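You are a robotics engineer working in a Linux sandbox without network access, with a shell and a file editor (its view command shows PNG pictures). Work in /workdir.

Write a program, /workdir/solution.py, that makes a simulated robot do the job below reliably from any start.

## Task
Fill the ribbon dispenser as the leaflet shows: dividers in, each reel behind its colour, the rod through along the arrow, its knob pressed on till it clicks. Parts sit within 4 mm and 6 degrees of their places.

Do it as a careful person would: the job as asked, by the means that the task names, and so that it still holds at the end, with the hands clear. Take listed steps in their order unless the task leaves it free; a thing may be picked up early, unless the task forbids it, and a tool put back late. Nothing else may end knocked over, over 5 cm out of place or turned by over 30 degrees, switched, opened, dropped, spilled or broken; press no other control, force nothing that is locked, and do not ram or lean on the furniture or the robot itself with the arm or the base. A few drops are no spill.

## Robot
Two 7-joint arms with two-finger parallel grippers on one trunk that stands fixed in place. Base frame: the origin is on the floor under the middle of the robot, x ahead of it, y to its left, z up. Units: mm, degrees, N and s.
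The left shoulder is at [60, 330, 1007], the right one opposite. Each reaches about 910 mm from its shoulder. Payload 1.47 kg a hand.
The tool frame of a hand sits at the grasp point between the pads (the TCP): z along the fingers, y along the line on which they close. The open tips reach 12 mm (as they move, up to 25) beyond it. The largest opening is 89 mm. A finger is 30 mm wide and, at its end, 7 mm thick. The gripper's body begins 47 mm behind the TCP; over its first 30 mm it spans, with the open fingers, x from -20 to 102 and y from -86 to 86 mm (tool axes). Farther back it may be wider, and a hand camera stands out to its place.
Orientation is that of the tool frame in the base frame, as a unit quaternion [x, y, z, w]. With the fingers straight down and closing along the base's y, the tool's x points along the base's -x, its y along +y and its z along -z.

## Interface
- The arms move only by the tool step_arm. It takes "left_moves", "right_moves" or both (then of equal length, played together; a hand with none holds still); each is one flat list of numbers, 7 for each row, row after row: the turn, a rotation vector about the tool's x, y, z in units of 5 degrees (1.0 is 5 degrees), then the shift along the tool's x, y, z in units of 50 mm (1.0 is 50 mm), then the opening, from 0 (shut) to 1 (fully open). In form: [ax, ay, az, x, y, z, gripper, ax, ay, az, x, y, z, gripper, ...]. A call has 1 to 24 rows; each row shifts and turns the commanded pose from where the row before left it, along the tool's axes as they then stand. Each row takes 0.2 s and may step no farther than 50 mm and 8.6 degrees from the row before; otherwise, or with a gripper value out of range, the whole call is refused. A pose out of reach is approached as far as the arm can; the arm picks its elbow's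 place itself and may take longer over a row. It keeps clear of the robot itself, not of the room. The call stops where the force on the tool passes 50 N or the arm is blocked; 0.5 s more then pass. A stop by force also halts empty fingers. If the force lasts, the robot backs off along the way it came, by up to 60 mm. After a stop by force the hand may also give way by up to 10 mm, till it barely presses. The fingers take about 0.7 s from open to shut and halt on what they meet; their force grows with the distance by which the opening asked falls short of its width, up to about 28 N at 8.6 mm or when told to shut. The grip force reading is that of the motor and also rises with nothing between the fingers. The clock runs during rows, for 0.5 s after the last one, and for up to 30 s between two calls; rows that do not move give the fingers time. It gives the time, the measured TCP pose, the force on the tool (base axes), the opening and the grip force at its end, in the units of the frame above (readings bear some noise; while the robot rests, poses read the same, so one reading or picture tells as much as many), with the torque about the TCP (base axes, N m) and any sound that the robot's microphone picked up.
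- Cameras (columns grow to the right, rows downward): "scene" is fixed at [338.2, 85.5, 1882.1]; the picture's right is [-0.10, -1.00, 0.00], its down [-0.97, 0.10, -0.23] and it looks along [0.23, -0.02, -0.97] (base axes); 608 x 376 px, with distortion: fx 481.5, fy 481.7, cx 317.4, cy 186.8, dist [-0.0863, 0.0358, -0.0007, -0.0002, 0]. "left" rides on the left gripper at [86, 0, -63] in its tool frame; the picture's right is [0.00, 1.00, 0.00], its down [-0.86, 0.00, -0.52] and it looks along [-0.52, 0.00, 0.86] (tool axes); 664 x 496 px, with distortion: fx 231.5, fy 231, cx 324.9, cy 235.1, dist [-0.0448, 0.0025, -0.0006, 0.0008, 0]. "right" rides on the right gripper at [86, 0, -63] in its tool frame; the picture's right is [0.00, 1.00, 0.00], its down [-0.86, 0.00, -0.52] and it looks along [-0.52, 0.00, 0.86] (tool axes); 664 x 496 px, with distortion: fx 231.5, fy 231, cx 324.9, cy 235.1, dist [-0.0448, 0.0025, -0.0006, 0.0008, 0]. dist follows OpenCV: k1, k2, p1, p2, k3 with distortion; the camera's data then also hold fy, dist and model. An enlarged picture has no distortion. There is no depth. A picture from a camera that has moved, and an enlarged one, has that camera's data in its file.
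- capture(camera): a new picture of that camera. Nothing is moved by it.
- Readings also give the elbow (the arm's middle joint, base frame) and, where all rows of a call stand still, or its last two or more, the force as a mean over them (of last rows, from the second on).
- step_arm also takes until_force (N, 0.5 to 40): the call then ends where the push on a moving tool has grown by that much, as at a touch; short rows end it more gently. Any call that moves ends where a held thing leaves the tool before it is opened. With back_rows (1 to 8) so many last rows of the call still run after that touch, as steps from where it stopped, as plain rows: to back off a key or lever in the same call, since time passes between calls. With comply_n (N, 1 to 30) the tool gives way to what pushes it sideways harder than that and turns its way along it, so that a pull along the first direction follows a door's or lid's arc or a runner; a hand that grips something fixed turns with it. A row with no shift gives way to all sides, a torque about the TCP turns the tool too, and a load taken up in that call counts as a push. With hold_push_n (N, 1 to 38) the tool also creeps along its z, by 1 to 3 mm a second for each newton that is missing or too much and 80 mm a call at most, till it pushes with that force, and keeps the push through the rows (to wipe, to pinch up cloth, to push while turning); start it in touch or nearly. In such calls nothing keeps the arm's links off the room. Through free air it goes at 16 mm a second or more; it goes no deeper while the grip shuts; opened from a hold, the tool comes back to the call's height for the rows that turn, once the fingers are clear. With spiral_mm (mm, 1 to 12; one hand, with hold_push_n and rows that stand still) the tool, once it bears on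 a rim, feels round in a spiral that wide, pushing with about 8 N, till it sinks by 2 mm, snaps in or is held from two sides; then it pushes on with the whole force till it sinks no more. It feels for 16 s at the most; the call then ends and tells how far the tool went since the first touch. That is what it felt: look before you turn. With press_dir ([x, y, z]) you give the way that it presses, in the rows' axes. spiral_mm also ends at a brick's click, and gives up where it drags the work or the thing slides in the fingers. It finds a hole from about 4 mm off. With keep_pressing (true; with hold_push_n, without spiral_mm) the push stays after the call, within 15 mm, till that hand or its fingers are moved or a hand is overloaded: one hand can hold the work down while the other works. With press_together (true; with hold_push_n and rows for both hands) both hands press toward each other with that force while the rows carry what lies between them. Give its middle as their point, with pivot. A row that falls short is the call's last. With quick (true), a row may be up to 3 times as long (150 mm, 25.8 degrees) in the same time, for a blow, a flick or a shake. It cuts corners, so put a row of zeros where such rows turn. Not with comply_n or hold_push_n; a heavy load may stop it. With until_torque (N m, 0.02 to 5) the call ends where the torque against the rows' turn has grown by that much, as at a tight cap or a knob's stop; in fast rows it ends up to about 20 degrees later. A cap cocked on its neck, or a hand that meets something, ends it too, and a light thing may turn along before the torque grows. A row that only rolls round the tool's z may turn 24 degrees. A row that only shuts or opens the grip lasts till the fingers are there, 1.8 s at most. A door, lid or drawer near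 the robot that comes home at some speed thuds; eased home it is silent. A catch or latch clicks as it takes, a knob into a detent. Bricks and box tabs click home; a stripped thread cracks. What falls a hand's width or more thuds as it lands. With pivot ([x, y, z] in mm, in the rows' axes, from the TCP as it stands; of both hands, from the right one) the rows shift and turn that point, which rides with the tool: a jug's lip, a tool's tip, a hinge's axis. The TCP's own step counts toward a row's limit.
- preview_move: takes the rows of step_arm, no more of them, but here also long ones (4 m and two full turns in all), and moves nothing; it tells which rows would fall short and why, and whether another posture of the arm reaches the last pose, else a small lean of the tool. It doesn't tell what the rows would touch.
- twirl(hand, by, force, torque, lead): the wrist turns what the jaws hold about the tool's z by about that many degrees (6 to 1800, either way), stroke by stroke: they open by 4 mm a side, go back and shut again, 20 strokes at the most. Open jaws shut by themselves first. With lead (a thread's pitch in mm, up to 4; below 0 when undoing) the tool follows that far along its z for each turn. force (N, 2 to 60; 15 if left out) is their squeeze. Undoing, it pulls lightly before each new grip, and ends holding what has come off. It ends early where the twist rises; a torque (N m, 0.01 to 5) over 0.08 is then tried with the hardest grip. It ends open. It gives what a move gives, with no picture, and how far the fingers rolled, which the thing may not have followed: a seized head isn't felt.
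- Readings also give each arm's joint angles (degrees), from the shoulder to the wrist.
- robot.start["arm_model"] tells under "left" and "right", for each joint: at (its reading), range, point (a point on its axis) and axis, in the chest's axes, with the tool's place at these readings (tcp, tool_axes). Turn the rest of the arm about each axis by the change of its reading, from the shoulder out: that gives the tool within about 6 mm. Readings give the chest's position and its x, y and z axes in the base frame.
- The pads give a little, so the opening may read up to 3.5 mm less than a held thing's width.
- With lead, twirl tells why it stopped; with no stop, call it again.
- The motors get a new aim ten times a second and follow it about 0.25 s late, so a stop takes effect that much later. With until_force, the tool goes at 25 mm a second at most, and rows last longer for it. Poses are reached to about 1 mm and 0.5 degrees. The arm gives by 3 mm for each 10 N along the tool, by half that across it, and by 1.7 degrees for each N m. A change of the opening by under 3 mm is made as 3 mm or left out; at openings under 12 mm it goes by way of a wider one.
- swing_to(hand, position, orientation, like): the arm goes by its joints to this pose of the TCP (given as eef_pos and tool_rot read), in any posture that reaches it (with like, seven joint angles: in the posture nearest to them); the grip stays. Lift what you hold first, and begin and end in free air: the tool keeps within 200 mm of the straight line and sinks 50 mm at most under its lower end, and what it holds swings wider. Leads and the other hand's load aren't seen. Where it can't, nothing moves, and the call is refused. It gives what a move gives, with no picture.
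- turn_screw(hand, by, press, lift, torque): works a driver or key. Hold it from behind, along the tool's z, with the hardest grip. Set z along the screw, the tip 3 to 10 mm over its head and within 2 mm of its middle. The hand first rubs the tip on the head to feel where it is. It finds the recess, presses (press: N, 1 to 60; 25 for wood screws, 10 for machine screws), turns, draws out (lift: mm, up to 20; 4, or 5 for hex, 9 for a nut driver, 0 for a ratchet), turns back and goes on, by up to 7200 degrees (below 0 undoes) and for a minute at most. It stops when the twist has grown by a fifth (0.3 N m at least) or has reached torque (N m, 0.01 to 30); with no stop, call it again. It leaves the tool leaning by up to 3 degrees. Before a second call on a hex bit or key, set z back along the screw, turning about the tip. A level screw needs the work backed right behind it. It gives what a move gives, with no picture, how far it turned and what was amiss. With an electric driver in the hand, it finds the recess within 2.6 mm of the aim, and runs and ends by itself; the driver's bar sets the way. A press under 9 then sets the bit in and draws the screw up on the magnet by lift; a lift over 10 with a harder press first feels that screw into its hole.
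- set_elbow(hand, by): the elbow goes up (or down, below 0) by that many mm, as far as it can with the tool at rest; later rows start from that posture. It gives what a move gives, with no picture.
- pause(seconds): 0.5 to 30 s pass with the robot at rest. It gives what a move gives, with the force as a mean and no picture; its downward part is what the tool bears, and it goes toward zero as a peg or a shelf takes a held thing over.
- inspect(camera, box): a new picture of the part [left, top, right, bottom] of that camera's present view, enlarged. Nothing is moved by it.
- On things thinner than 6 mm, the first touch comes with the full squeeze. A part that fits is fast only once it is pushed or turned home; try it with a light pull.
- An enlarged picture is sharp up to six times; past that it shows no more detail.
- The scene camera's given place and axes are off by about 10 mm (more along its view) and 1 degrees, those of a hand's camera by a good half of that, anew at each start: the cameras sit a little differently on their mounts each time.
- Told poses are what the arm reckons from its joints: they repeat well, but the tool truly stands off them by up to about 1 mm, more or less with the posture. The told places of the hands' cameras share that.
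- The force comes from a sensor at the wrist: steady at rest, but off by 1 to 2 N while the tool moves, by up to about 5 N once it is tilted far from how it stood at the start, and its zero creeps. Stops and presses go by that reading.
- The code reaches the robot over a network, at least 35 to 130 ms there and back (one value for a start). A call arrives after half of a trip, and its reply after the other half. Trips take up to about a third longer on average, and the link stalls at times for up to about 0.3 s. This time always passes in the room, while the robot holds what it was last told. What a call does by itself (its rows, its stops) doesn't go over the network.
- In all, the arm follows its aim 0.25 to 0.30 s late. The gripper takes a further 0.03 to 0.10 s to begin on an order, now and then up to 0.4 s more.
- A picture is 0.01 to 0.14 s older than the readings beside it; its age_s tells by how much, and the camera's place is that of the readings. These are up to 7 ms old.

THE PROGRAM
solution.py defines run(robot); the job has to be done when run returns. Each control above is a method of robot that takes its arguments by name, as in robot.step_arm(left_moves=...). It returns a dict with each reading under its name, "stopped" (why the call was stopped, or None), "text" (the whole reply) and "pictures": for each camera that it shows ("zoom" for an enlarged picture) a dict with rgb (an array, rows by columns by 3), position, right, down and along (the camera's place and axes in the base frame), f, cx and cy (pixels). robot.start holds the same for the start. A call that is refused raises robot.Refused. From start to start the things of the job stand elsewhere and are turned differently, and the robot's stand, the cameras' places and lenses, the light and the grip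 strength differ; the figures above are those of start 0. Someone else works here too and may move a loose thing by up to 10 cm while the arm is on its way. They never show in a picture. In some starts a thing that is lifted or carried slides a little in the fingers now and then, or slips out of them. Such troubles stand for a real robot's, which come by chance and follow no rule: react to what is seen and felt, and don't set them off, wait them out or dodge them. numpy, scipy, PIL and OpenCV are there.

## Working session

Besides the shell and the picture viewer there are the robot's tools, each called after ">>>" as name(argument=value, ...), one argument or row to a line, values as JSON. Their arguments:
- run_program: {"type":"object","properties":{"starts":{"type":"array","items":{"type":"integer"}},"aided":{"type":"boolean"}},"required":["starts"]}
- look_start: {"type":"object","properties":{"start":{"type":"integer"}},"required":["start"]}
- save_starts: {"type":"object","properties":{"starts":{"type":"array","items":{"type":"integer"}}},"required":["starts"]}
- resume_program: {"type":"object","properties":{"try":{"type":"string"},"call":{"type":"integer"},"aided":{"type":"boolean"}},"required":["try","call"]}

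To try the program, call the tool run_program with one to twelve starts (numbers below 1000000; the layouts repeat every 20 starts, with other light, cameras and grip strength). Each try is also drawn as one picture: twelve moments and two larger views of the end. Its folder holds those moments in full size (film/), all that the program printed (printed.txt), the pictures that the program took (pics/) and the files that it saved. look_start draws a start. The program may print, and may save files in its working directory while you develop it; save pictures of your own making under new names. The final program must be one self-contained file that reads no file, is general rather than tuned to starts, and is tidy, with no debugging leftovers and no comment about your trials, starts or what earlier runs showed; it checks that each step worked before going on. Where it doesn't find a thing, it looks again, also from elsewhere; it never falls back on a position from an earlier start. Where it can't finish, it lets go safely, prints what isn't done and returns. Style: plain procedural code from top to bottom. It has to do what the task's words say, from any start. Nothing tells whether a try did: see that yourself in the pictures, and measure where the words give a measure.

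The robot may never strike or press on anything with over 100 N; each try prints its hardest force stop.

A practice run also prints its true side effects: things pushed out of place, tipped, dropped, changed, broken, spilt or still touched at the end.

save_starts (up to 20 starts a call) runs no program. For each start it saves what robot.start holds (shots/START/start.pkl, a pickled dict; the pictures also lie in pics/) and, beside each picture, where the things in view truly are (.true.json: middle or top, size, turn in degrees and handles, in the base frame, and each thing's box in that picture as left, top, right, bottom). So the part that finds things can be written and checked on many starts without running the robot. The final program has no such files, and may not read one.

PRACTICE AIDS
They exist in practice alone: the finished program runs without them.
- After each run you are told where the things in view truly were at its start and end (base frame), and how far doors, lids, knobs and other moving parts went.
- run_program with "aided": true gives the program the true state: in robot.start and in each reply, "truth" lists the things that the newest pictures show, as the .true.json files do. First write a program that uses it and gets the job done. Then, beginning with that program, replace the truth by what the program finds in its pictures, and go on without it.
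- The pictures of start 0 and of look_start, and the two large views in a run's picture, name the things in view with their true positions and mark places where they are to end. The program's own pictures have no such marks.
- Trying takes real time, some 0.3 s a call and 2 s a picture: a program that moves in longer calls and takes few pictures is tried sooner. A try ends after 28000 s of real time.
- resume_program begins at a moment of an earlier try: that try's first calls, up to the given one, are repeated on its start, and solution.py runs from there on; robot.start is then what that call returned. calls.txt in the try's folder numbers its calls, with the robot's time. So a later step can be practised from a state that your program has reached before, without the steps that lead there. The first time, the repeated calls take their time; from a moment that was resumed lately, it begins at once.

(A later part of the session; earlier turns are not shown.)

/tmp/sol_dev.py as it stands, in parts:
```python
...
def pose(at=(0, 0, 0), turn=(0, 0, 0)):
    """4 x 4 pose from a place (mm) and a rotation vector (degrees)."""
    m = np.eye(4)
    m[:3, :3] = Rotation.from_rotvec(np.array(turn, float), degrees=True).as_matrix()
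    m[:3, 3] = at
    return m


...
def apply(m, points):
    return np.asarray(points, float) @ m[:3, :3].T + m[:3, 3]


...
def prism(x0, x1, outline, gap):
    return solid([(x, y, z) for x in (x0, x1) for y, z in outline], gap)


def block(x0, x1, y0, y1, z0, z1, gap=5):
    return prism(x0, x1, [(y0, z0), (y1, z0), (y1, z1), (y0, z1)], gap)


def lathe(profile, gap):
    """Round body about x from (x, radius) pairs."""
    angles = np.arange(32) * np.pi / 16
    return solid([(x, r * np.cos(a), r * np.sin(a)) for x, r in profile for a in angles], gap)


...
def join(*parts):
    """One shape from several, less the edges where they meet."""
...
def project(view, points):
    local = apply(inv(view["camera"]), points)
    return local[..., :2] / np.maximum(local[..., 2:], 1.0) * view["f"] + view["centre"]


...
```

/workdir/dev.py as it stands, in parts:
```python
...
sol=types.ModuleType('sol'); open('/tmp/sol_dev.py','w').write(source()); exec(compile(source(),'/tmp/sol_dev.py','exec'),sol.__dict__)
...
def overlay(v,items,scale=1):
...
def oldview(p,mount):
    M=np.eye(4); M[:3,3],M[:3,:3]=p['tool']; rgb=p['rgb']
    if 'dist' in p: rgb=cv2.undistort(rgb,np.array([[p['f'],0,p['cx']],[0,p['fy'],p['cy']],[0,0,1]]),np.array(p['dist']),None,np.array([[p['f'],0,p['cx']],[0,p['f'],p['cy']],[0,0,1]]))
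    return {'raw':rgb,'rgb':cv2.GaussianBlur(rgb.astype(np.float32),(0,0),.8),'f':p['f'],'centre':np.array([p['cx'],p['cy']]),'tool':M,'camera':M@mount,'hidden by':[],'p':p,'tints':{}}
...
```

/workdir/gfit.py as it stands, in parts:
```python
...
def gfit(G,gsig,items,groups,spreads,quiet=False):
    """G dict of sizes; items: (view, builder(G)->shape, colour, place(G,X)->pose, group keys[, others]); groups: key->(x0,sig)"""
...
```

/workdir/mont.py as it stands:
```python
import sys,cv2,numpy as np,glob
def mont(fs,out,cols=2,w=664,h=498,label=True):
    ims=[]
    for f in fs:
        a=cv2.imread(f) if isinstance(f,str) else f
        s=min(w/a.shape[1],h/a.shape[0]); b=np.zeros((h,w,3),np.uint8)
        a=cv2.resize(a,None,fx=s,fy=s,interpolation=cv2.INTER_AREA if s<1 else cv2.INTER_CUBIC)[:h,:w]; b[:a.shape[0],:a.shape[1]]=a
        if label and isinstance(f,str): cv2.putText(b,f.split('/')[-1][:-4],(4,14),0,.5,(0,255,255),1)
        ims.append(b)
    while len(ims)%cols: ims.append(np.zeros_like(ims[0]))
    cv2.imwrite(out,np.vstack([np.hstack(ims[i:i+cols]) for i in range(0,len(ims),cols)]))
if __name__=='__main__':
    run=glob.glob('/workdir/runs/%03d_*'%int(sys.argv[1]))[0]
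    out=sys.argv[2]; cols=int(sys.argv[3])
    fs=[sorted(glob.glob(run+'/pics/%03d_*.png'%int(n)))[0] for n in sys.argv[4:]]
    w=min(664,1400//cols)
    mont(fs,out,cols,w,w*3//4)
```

View /workdir/my/a.png

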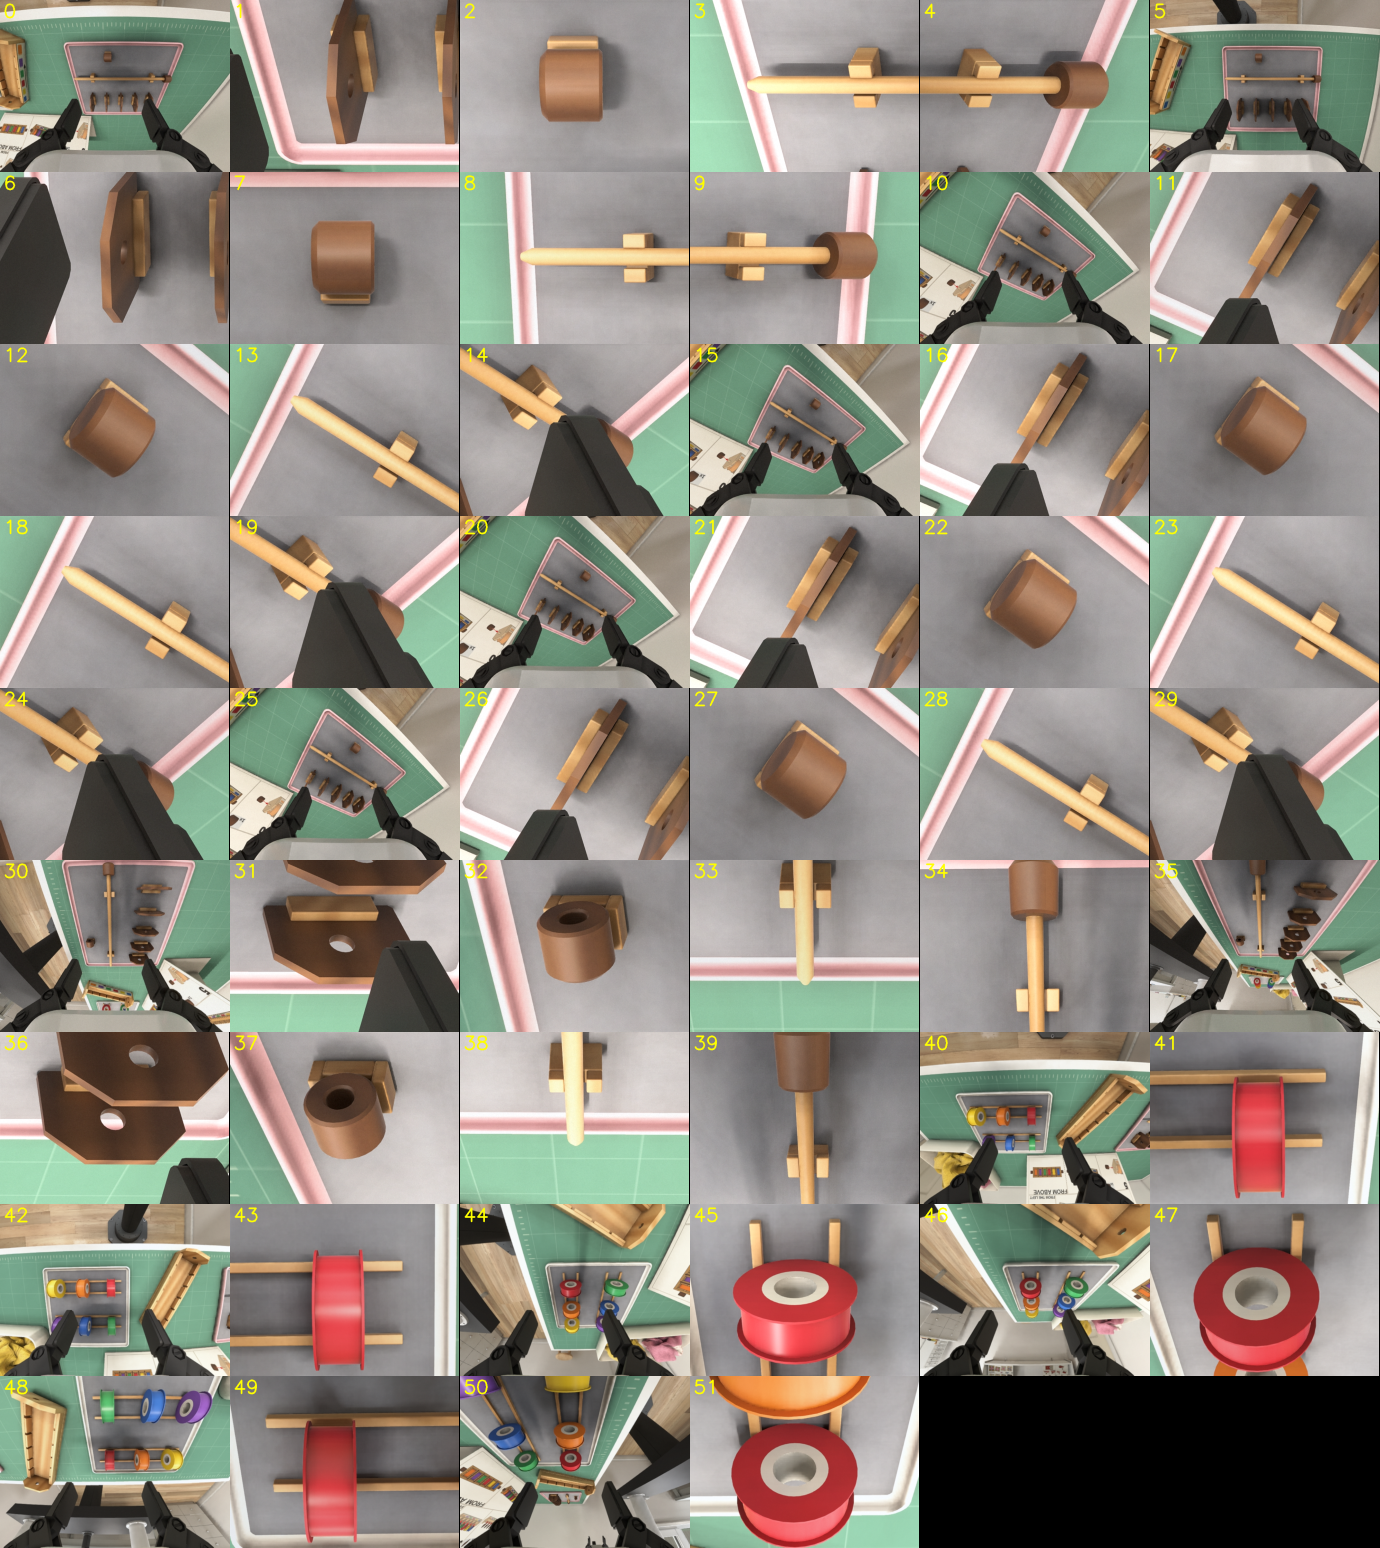

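```bash
cd /workdir && cat > g_parts.py <<'E'
from gfit import *
import t5
def tint(v,c):
    if c not in v['tints'] and c in('brown','red'):
        r,g,b=np.moveaxis(v['rgb'],2,0); v['tints'][c]=np.clip((r-g)/(r+g+20)*12-(1 if c=='brown' else 3),0,1)
    if c not in v['tints'] and c=='wood':
        r,g,b=np.moveaxis(v['rgb'],2,0); v['tints'][c]=np.clip((np.minimum(r,g*1.1)-b)/(r+b+20)*12-.7,0,1)*(r>g*.95)
    return t5.tint(v,c)
sol.tint=tint
MF=pickle.load(open('cal_fing.pkl','rb'))
L=pickle.load(open('runs/004_start0/log.pkl','rb'))
V=lambda ids:[oldview(L[i],MF[0,L[i]['hand']]) for i in ids]
def divider(G): 
    w,c,d=G['w'],G['c'],G['d']
    return join(prism(-G['t'],G['t'],[(-w+c,0),(w-c,0),(w,d),(w,G['sh']),(G['tw'],G['h']),(-G['tw'],G['h']),(-w,G['sh']),(-w,d)],2),rim(-G['t'],G['hz'],G['hr'],-1),rim(G['t'],G['hz'],G['hr'],1))
def reel(G): return join(lathe([(-G['w'],G['r']),(-G['w']+G['t'],G['r'])],3),lathe([(G['w'],G['r']),(G['w']-G['t'],G['r'])],3),lathe([(G['w']-G['t'],G['q']),(G['t']-G['w'],G['q'])],3),*[rim(k*G['w'],0,G[n],k) for k in(-1,1) for n in('hub','bore')])
def knob(G): return join(lathe([(-G['l'],G['r']-G['c']),(G['c']-G['l'],G['r']),(G['l']-G['e'],G['r']),(G['l'],G['r']-G['e'])],2),rim(-G['l'],0,G['hr'],-1))
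def rod(G): return join(lathe([(-G['hl'],G['r']-G['c']),(G['c']-G['hl'],G['r']),(-G['e'],G['r']),(0,G['r']-G['e'])],2),lathe([(0,G['s']),(G['l']-G['cl'],G['s']),(G['l'],G['tr'])],2))
def go(G,b,col,ids,M0,free,gs={},show=None):
    vs=V(ids); tag=[L[i]['tag'][1:] for i in ids]
    pl=[lambda G,X,t=t:M0@pose(X['m'][:3],X['m'][3:])@pose(X[t]) for t in tag]
    items=[(v,b,col,p,['m',t]) for v,p,t in zip(vs,pl,tag)]
    G,X=gfit(G,gs,items,{'m':free,**{t:[.4]*3 for t in tag}},[2,1.5,1.2,.8,.6,.4,.3,.2,.2,.15],True); print(X['m'])
    return [overlay(vs[i],[(b(G),pl[i](G,X))]) for i in show]
o=go(dict(t=2,w=31,c=3,d=3,sh=32,tw=16,h=46,hz=26,hr=5.5),divider,'brown',[1,6,11,31,36],pose((687,234,745),(0,0,-90)),[2,2,.3,.01,.3,1],dict(sh=2,tw=2,c=2,d=2),[0,3])
o+=go(dict(w=10,r=26,t=1.2,q=24,hub=13,bore=8.5),reel,'red',[41,43,45,47,49,51],pose((560,-185,771),(0,0,90)),[2,2,1,.01,.3,1],{},[2,1])
o+=go(dict(l=9.5,r=11,c=1,e=1.5,hr=4.3),knob,'brown',[2,7,12,32,37],pose((535,290,762),(0,0,-82)),[2,2,1,.01,.3,3],{},[1,4])
o+=go(dict(hl=18,r=11,c=1.5,e=1,s=4,l=255,cl=6,tr=2),rod,'wood',[3,4,8,9,13,33,34,38,39],pose((594,448.5,763),(0,0,-90)),[2,2,1,.01,.3,1],{},[2,3])
mont(o,'my/a.png',3,460,345)
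E
python3 g_parts.py
```

```text
{'t': '2.02(0.02)', 'w': '30.81(0.06)', 'c': '2.64(0.89)', 'd': '2.57(0.59)', 'sh': '32.39(0.36)', 'tw': '14.92(0.08)', 'h': '46.36(0.34)', 'hz': '26.49(0.36)', 'hr': '5.50(0.06)'}
[-0.86 -0.72  0.06  0.    0.06  0.1 ]
{'w': '10.00(0.03)', 'r': '25.94(0.04)', 't': '1.05(0.04)', 'q': '23.44(0.06)', 'hub': '13.95(0.05)', 'bore': '8.91(0.06)'}
[ 1.29 -0.34  0.47  0.    0.05 -0.01]
{'l': '9.49(0.03)', 'r': '10.96(0.04)', 'c': '1.01(0.04)', 'e': '1.98(0.07)', 'hr': '4.92(0.09)'}
[-0.11  0.12  0.19 -0.   -0.32 -7.92]
{'hl': '17.92(0.32)', 'r': '10.92(0.04)', 'c': '1.85(0.34)', 'e': '0.98(0.05)', 's': '4.00(0.01)', 'l': '253.80(0.40)', 'cl': '5.08(0.23)', 'tr': '1.78(0.12)'}
[ 0.85  0.04  0.01 -0.   -0.11 -0.02]
```

View /workdir/my/a.png

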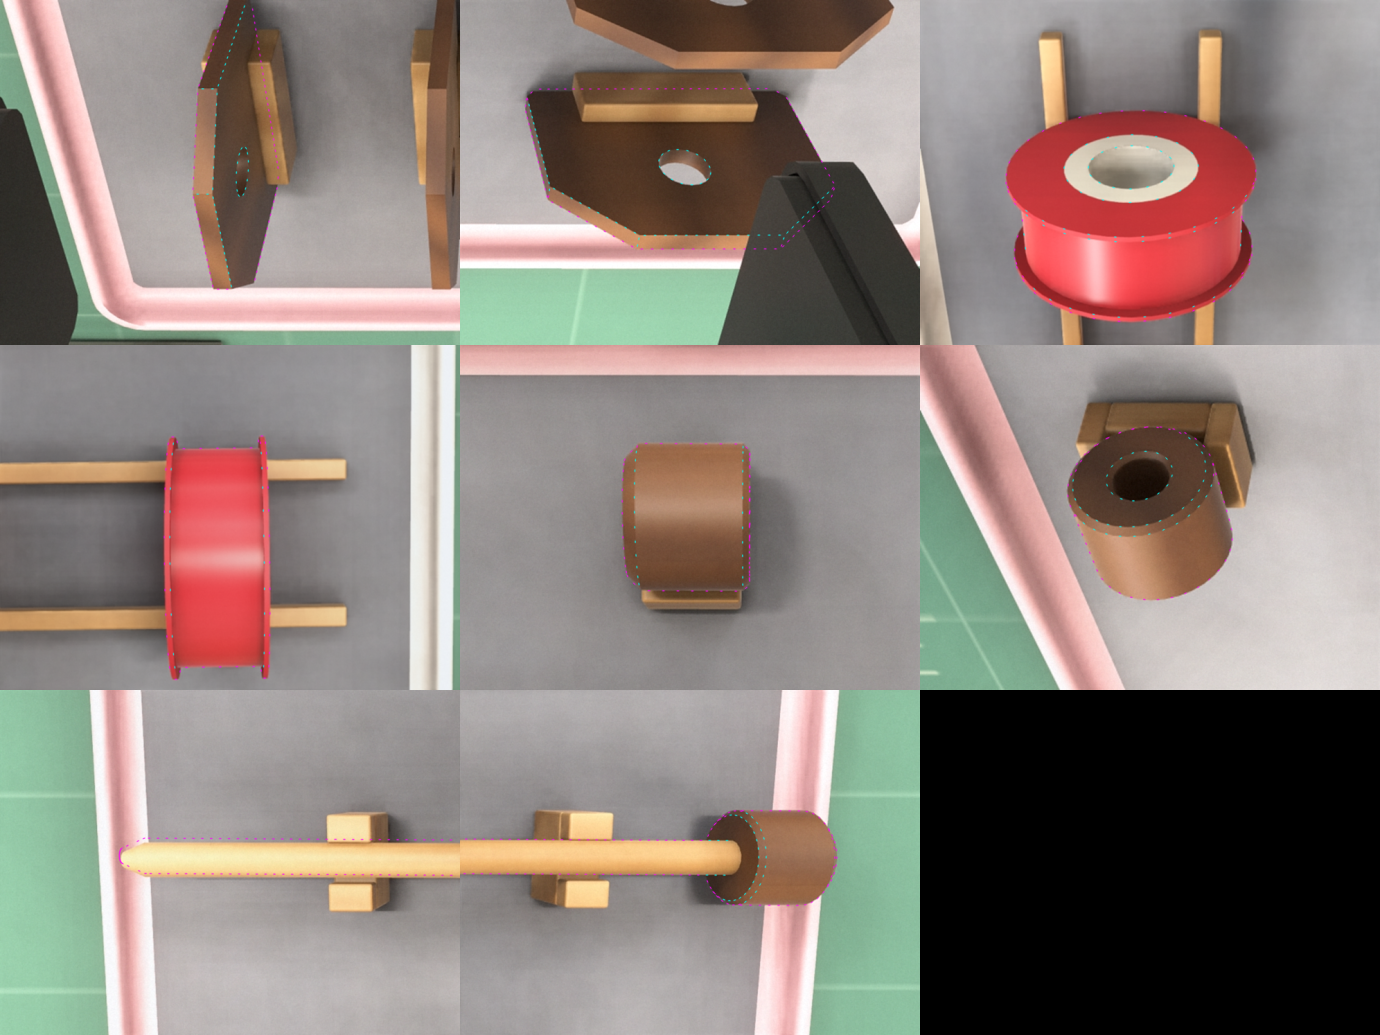

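```bash
cd /workdir && cat > t10.py <<'E'
from dev import *
MF=pickle.load(open('cal_fing.pkl','rb'))
DIV=prism(-2,2,[(-29,0),(29,0),(31,2),(31,32),(15,46),(-15,46),(-31,32),(-31,2)],3)
DTOP=prism(-2,2,[(31,26),(31,32),(15,46),(-15,46),(-31,32),(-31,26)],3)
def mask(v,s,M,e=2):
    m=np.zeros(v['rgb'].shape[:2],np.uint8)
    for c in s['corners']: cv2.fillConvexPoly(m,cv2.convexHull(project(v,apply(M,c)).round().astype(np.int32)),1)
    return cv2.erode(m,np.ones((2*e+1,2*e+1)))>0
import t5
st={}
for s in range(12):
  L=pickle.load(open('runs/007_start%d/log.pkl'%s,'rb')); T={t['name']+str(t['centre']):t for p in L if p['truth'] for t in p['truth']}.values()
  for h in('left','right'):
    fp=[p for p in L if p['hand']==h and p['tag']=='finger'][2]['rgb']; wb=np.median(fp[-8:,250:400].reshape(-1,3),0); wb=wb/wb.mean()
    for p in L:
      if p['hand']!=h or p['tag'] not in('trayz','frame'): continue
      v=oldview(p,MF[s,h]); a=v['rgb']/wb.astype(np.float32); hsv=cv2.cvtColor(a/255,cv2.COLOR_RGB2HSV); hsv[...,0]=(hsv[...,0]+60)%360-60
      ok=a.max(2)-a.min(2)>0; rob=t5.tint(v,'robot')
      def add(n,m):
          m=m&~rob
          if m.sum()>30: st.setdefault(n,[]).append(np.percentile(hsv[m],[10,50,90],axis=0))
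      add('mat',(hsv[...,0]>120)&(hsv[...,0]<180)&(hsv[...,1]>.15)); st.setdefault('wb',[]).append(np.tile(wb,(3,1)))
      for t in T:
        n=t['name'];c=np.array(t['centre'])
        if p['tag']=='frame':
            if 'frame' in n: add('frame',mask(v,t5.FR,pose((*c[:2],740),(0,0,t['yaw'])),4))
            continue
        if 'divider' in n: add('div',mask(v,DTOP,pose((*c[:2],745),(0,0,t['yaw'])),1))
        if 'satin' in n: add(n.split()[0],mask(v,lathe([(-7,23),(7,23)],5),pose(c,(0,0,90))))
        if 'knob' in n: add('knob',mask(v,lathe([(-8,10),(8,10)],5),pose(c,(0,0,90)))); add('felt',mask(v,block(-15,15,40,100,0,.1),pose((*c[:2],745))))
        if n=='ribbon rod': add('rod',mask(v,lathe([(-60,3),(60,3)],5),pose(c,(0,0,90+t['yaw'])),0))
for n,a in st.items():
    a=np.array(a); print('%-7s'%n,*['%s lo %6.2f med %6.2f..%6.2f hi %6.2f |'%(k,np.percentile(a[:,0,i],5),a[:,1,i].min(),a[:,1,i].max(),np.percentile(a[:,2,i],95)) for i,k in enumerate('HSV')])
E
python3 t10.py
```

```text
mat     H lo 150.39 med 153.11..163.63 hi 161.76 | S lo   0.27 med   0.29..  0.32 hi   0.33 | V lo   0.36 med   0.51..  0.75 hi   0.79 |
wb      H lo   1.02 med   1.01..  1.10 hi   1.09 | S lo   1.00 med   0.99..  1.02 hi   1.02 | V lo   0.90 med   0.88..  0.98 hi   0.97 |
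div     H lo  17.25 med  19.76.. 23.37 hi  24.57 | S lo   0.24 med   0.31..  0.47 hi   0.51 | V lo   0.25 med   0.27..  0.64 hi   0.73 |
rod     H lo  28.20 med  31.14.. 32.81 hi  34.69 | S lo   0.28 med   0.43..  0.47 hi   0.51 | V lo   0.47 med   0.55..  0.80 hi   0.92 |
knob    H lo  18.96 med  20.55.. 21.90 hi  23.76 | S lo   0.28 med   0.41..  0.47 hi   0.53 | V lo   0.30 med   0.44..  0.59 hi   0.70 |
felt    H lo 222.17 med 225.06..235.77 hi 239.19 | S lo   0.05 med   0.06..  0.10 hi   0.10 | V lo   0.45 med   0.45..  0.63 hi   0.63 |
frame   H lo  27.67 med  29.36.. 32.22 hi  46.54 | S lo   0.27 med   0.38..  0.48 hi   0.62 | V lo   0.32 med   0.47..  0.84 hi   0.94 |
blue    H lo 212.96 med 212.18..220.00 hi 222.91 | S lo   0.40 med   0.59..  0.67 hi   0.70 | V lo   0.67 med   0.76..  1.05 hi   1.06 |
yellow  H lo  39.48 med  45.25.. 62.28 hi  87.35 | S lo   0.18 med   0.41..  0.75 hi   0.80 | V lo   0.43 med   0.58..  0.98 hi   0.98 |
red     H lo  -7.03 med  -4.17.. -2.59 hi   7.74 | S lo   0.12 med   0.62..  0.70 hi   0.74 | V lo   0.44 med   0.65..  0.86 hi   0.97 |
green   H lo  86.27 med 135.84..140.65 hi 142.73 | S lo   0.04 med   0.50..  0.53 hi   0.58 | V lo   0.36 med   0.63..  0.81 hi   0.97 |
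purple  H lo 264.68 med 267.56..275.36 hi 279.40 | S lo   0.11 med   0.45..  0.52 hi   0.53 | V lo   0.46 med   0.68..  1.01 hi   1.01 |
orange  H lo  20.23 med  23.25.. 32.77 hi  41.83 | S lo   0.37 med   0.54..  0.77 hi   0.79 | V lo   0.53 med   0.69..  0.96 hi   0.97 |
```

```bash
cd /workdir && cat > t11.py <<'E'
import pickle
for s in range(12):
  L=pickle.load(open('runs/007_start%d/log.pkl'%s,'rb')); seen={}
  for i,p in enumerate(L):
    for t in p['truth'] or []: seen.setdefault(t['name'],{}).setdefault((tuple(t['centre']),t['yaw'],t['tilt']),i)
  for n,d in seen.items():
    if len(d)>(5 if 'divider' in n else 1): print(s,n,d)
E
python3 t11.py; ls runs/007_start0; ls runs | head -30
```

```text
calls.txt
film
film.png
log.pkl
pics
printed.txt
solution.py
002_start0
003_start0
004_start0
005_start0
006_start0
007_start0
007_start1
007_start10
007_start11
007_start2
007_start3
007_start4
007_start5
007_start6
007_start7
007_start8
007_start9Traceback (most recent call last):
  File "/workdir/t11.py", line 5, in <module>
    for t in p['truth'] or []: seen.setdefault(t['name'],{}).setdefault((tuple(t['centre']),t['yaw'],t['tilt']),i)
                                                                                            ~^^^^^^^
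KeyError: 'yaw'
```

```bash
cd /workdir && sed -i "s/t\['yaw'\],t\['tilt'\]/t.get('yaw'),t.get('tilt')/" t11.py && python3 t11.py | cut -c1-300; python3 - <<'E'
import pickle
L=pickle.load(open('runs/007_start1/log.pkl','rb'))
print({t['name']:t for p in L for t in p['truth'] or [] if 'satin' not in t['name'] and 'divider' not in t['name']})
E
```

```text
{'dispenser frame': {'name': 'dispenser frame', 'centre': [464.0, 3.0, 768.0], 'size': [240.0, 74.0, 56.0], 'yaw': -168.0, 'tilt': 0, 'foot_top_z': [740.0, 796.0]}, 'ribbon rod': {'name': 'ribbon rod', 'centre': [444.0, 230.0, 763.0], 'size': [22.0, 22.0, 273.0], 'yaw': 0.0, 'tilt': 90, 'foot_top_z': [749.0, 776.0]}, 'rod end knob': {'name': 'rod end knob', 'centre': [385.0, 190.0, 762.0], 'size': [22.0, 22.0, 19.0], 'yaw': -82.0, 'tilt': 90, 'foot_top_z': [751.0, 773.0]}, 'pink parts tray': {'name': 'pink parts tray', 'centre': [485.0, 230.0, 752.0], 'size': [296.0, 270.0, 24.0], 'yaw': -90.0, 'tilt': 0, 'foot_top_z': [740.0, 764.0]}, 'white reel tray': {'name': 'white reel tray', 'centre': [467.0, -341.0, 746.0], 'size': [260.0, 260.0, 13.0], 'yaw': -92.0, 'tilt': 0, 'foot_top_z': [740.0, 753.0]}, 'ribbon dispenser leaflet': {'name': 'ribbon dispenser leaflet', 'centre': [762.0, -87.0, 873.0], 'size': [420.0, 193.0, 265.0], 'yaw': -91.0, 'tilt': 0, 'foot_top_z': [740.0, 1005.0]}}
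```

```bash
cd /workdir && cat > t12.py <<'E'
from dev import *
import json
ims=[]
for s in range(20):
    T=[t for f in glob.glob('shots/%d/pics/*.true.json'%s) for t in json.load(open(f))['things']]
    g=lambda n:next((t['centre'][:2] for t in T if n in t['name']),None)
    st=pickle.load(open('shots/%d/start.pkl'%s,'rb'))
    print(s,'frame',g('frame'),'rod',g('ribbon rod'),'red',g('red'),'green',g('green'),'leaf',g('leaflet'),'L',st['left_eef_pos'],'R',st['right_eef_pos'],{t['name'] for t in T if not any(k in t['name'] for k in('satin','divider','rod','frame','leaflet','tray'))} or '')
    if s<12:
        L=pickle.load(open('runs/007_start%d/log.pkl'%s,'rb')); ims.append([p for p in L if p['tag']=='survey'][1]['rgb'][:400,:,::-1].copy())
mont(ims,'my/a.png',3,460,277)
E
python3 t12.py | sed 's/\.0//g'
```

```text
0 frame [581, -10] rod [594, 330] red [560, -185] green [670, -185] leaf None L [335.5, 620.8, 1030.7] R [378.2, -100.3, 1094.6] 
1 frame [464, 3] rod [444, 230] red [399, -263] green [509, -267] leaf None L [435, 155.5, 1012.5] R [453.4, -266.1, 1026.5] 
2 frame [521, 53] rod [494, 330] red [447, -185] green [557, -185] leaf None L [409.4, 215.9, 1049.7] R [453.2, -94, 1045.2] 
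3 frame [538, -88] rod [544, 180] red [510, -335] green [620, -335] leaf None L [509.9, 92.5, 1024.5] R [428.8, -317.3, 1015.6] 
4 frame [541, 82] rod [539, 379] red [502, -120] green [612, -121] leaf None L [298.3, 651.8, 1024.6] R [443.5, -132.3, 1061.3] 
5 frame [461, -109] rod [444, 180] red [405, -318] green [515, -326] leaf [763, -103] L [454.5, 87.7, 1022.4] R [298.7, -652.4, 1015.5] 
6 frame [566, -27] rod [544, 280] red [510, -235] green [620, -235] leaf None L [436.6, 154, 1039.5] R [436.2, -155.3, 1054.4] 
7 frame [638, -136] rod [644, 180] red [620, -323] green [730, -321] leaf None L [383.4, 76.8, 1069.1] R [403.5, -227.2, 1094.9] 
8 frame [574, -89] rod [594, 230] red [564, -264] green [674, -264] leaf None L [424.9, 183.2, 1060.7] R [476.8, -287.9, 1013.7] 
9 frame [488, -119] rod [444, 181] red [396, -327] green [506, -324] leaf None L [386.8, 64.4, 1053.5] R [376.3, -269.3, 1093.5] 
10 frame [467, 32] rod [490, 335] red [479, -179] green [589, -179] leaf None L [353.6, 169.7, 1094.8] R [448.1, -115, 990.4] 
11 frame [509, -53] rod [544, 230] red [525, -262] green [635, -262] leaf None L [420.7, 192.4, 1011.8] R [417.2, -201.2, 1081.2] 
12 frame [490, -114] rod [443, 182] red [410, -335] green [520, -335] leaf None L [449.6, 110.8, 1003.8] R [433.5, -283.9, 1019] 
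13 frame [513, -79] rod [544, 230] red [511, -272] green [621, -279] leaf None L [381.8, 88.4, 1083.8] R [420.2, -193.9, 1011.2] 
14 frame [638, -15] rod [644, 330] red [600, -177] green [709, -168] leaf None L [335, 620.9, 1078.9] R [459.3, -657.9, 1019.5] 
15 frame [582, -122] rod [594, 180] red [564, -314] green [674, -318] leaf None L [440.8, 141.1, 1011.7] R [384.6, -257.7, 1094.4] 
16 frame [691, -50] rod [644, 230] red [596, -279] green [706, -278] leaf None L [285.8, 518.7, 1027.8] R [431.9, -166, 1031.5] 
17 frame [640, -93] rod [594, 180] red [573, -316] green [683, -321] leaf None L [385.4, 72.3, 1070.5] R [467.2, -251.6, 984.9] 
18 frame [464, 58] rod [444, 380] red [412, -125] green [522, -123] leaf None L [413.5, 337.5, 1032.1] R [489.4, -89.5, 1043.4] 
19 frame [518, 16] rod [494, 330] red [460, -185] green [570, -185] leaf None L [419.3, 196.6, 1078] R [446.4, -121.8, 998.2] 
```

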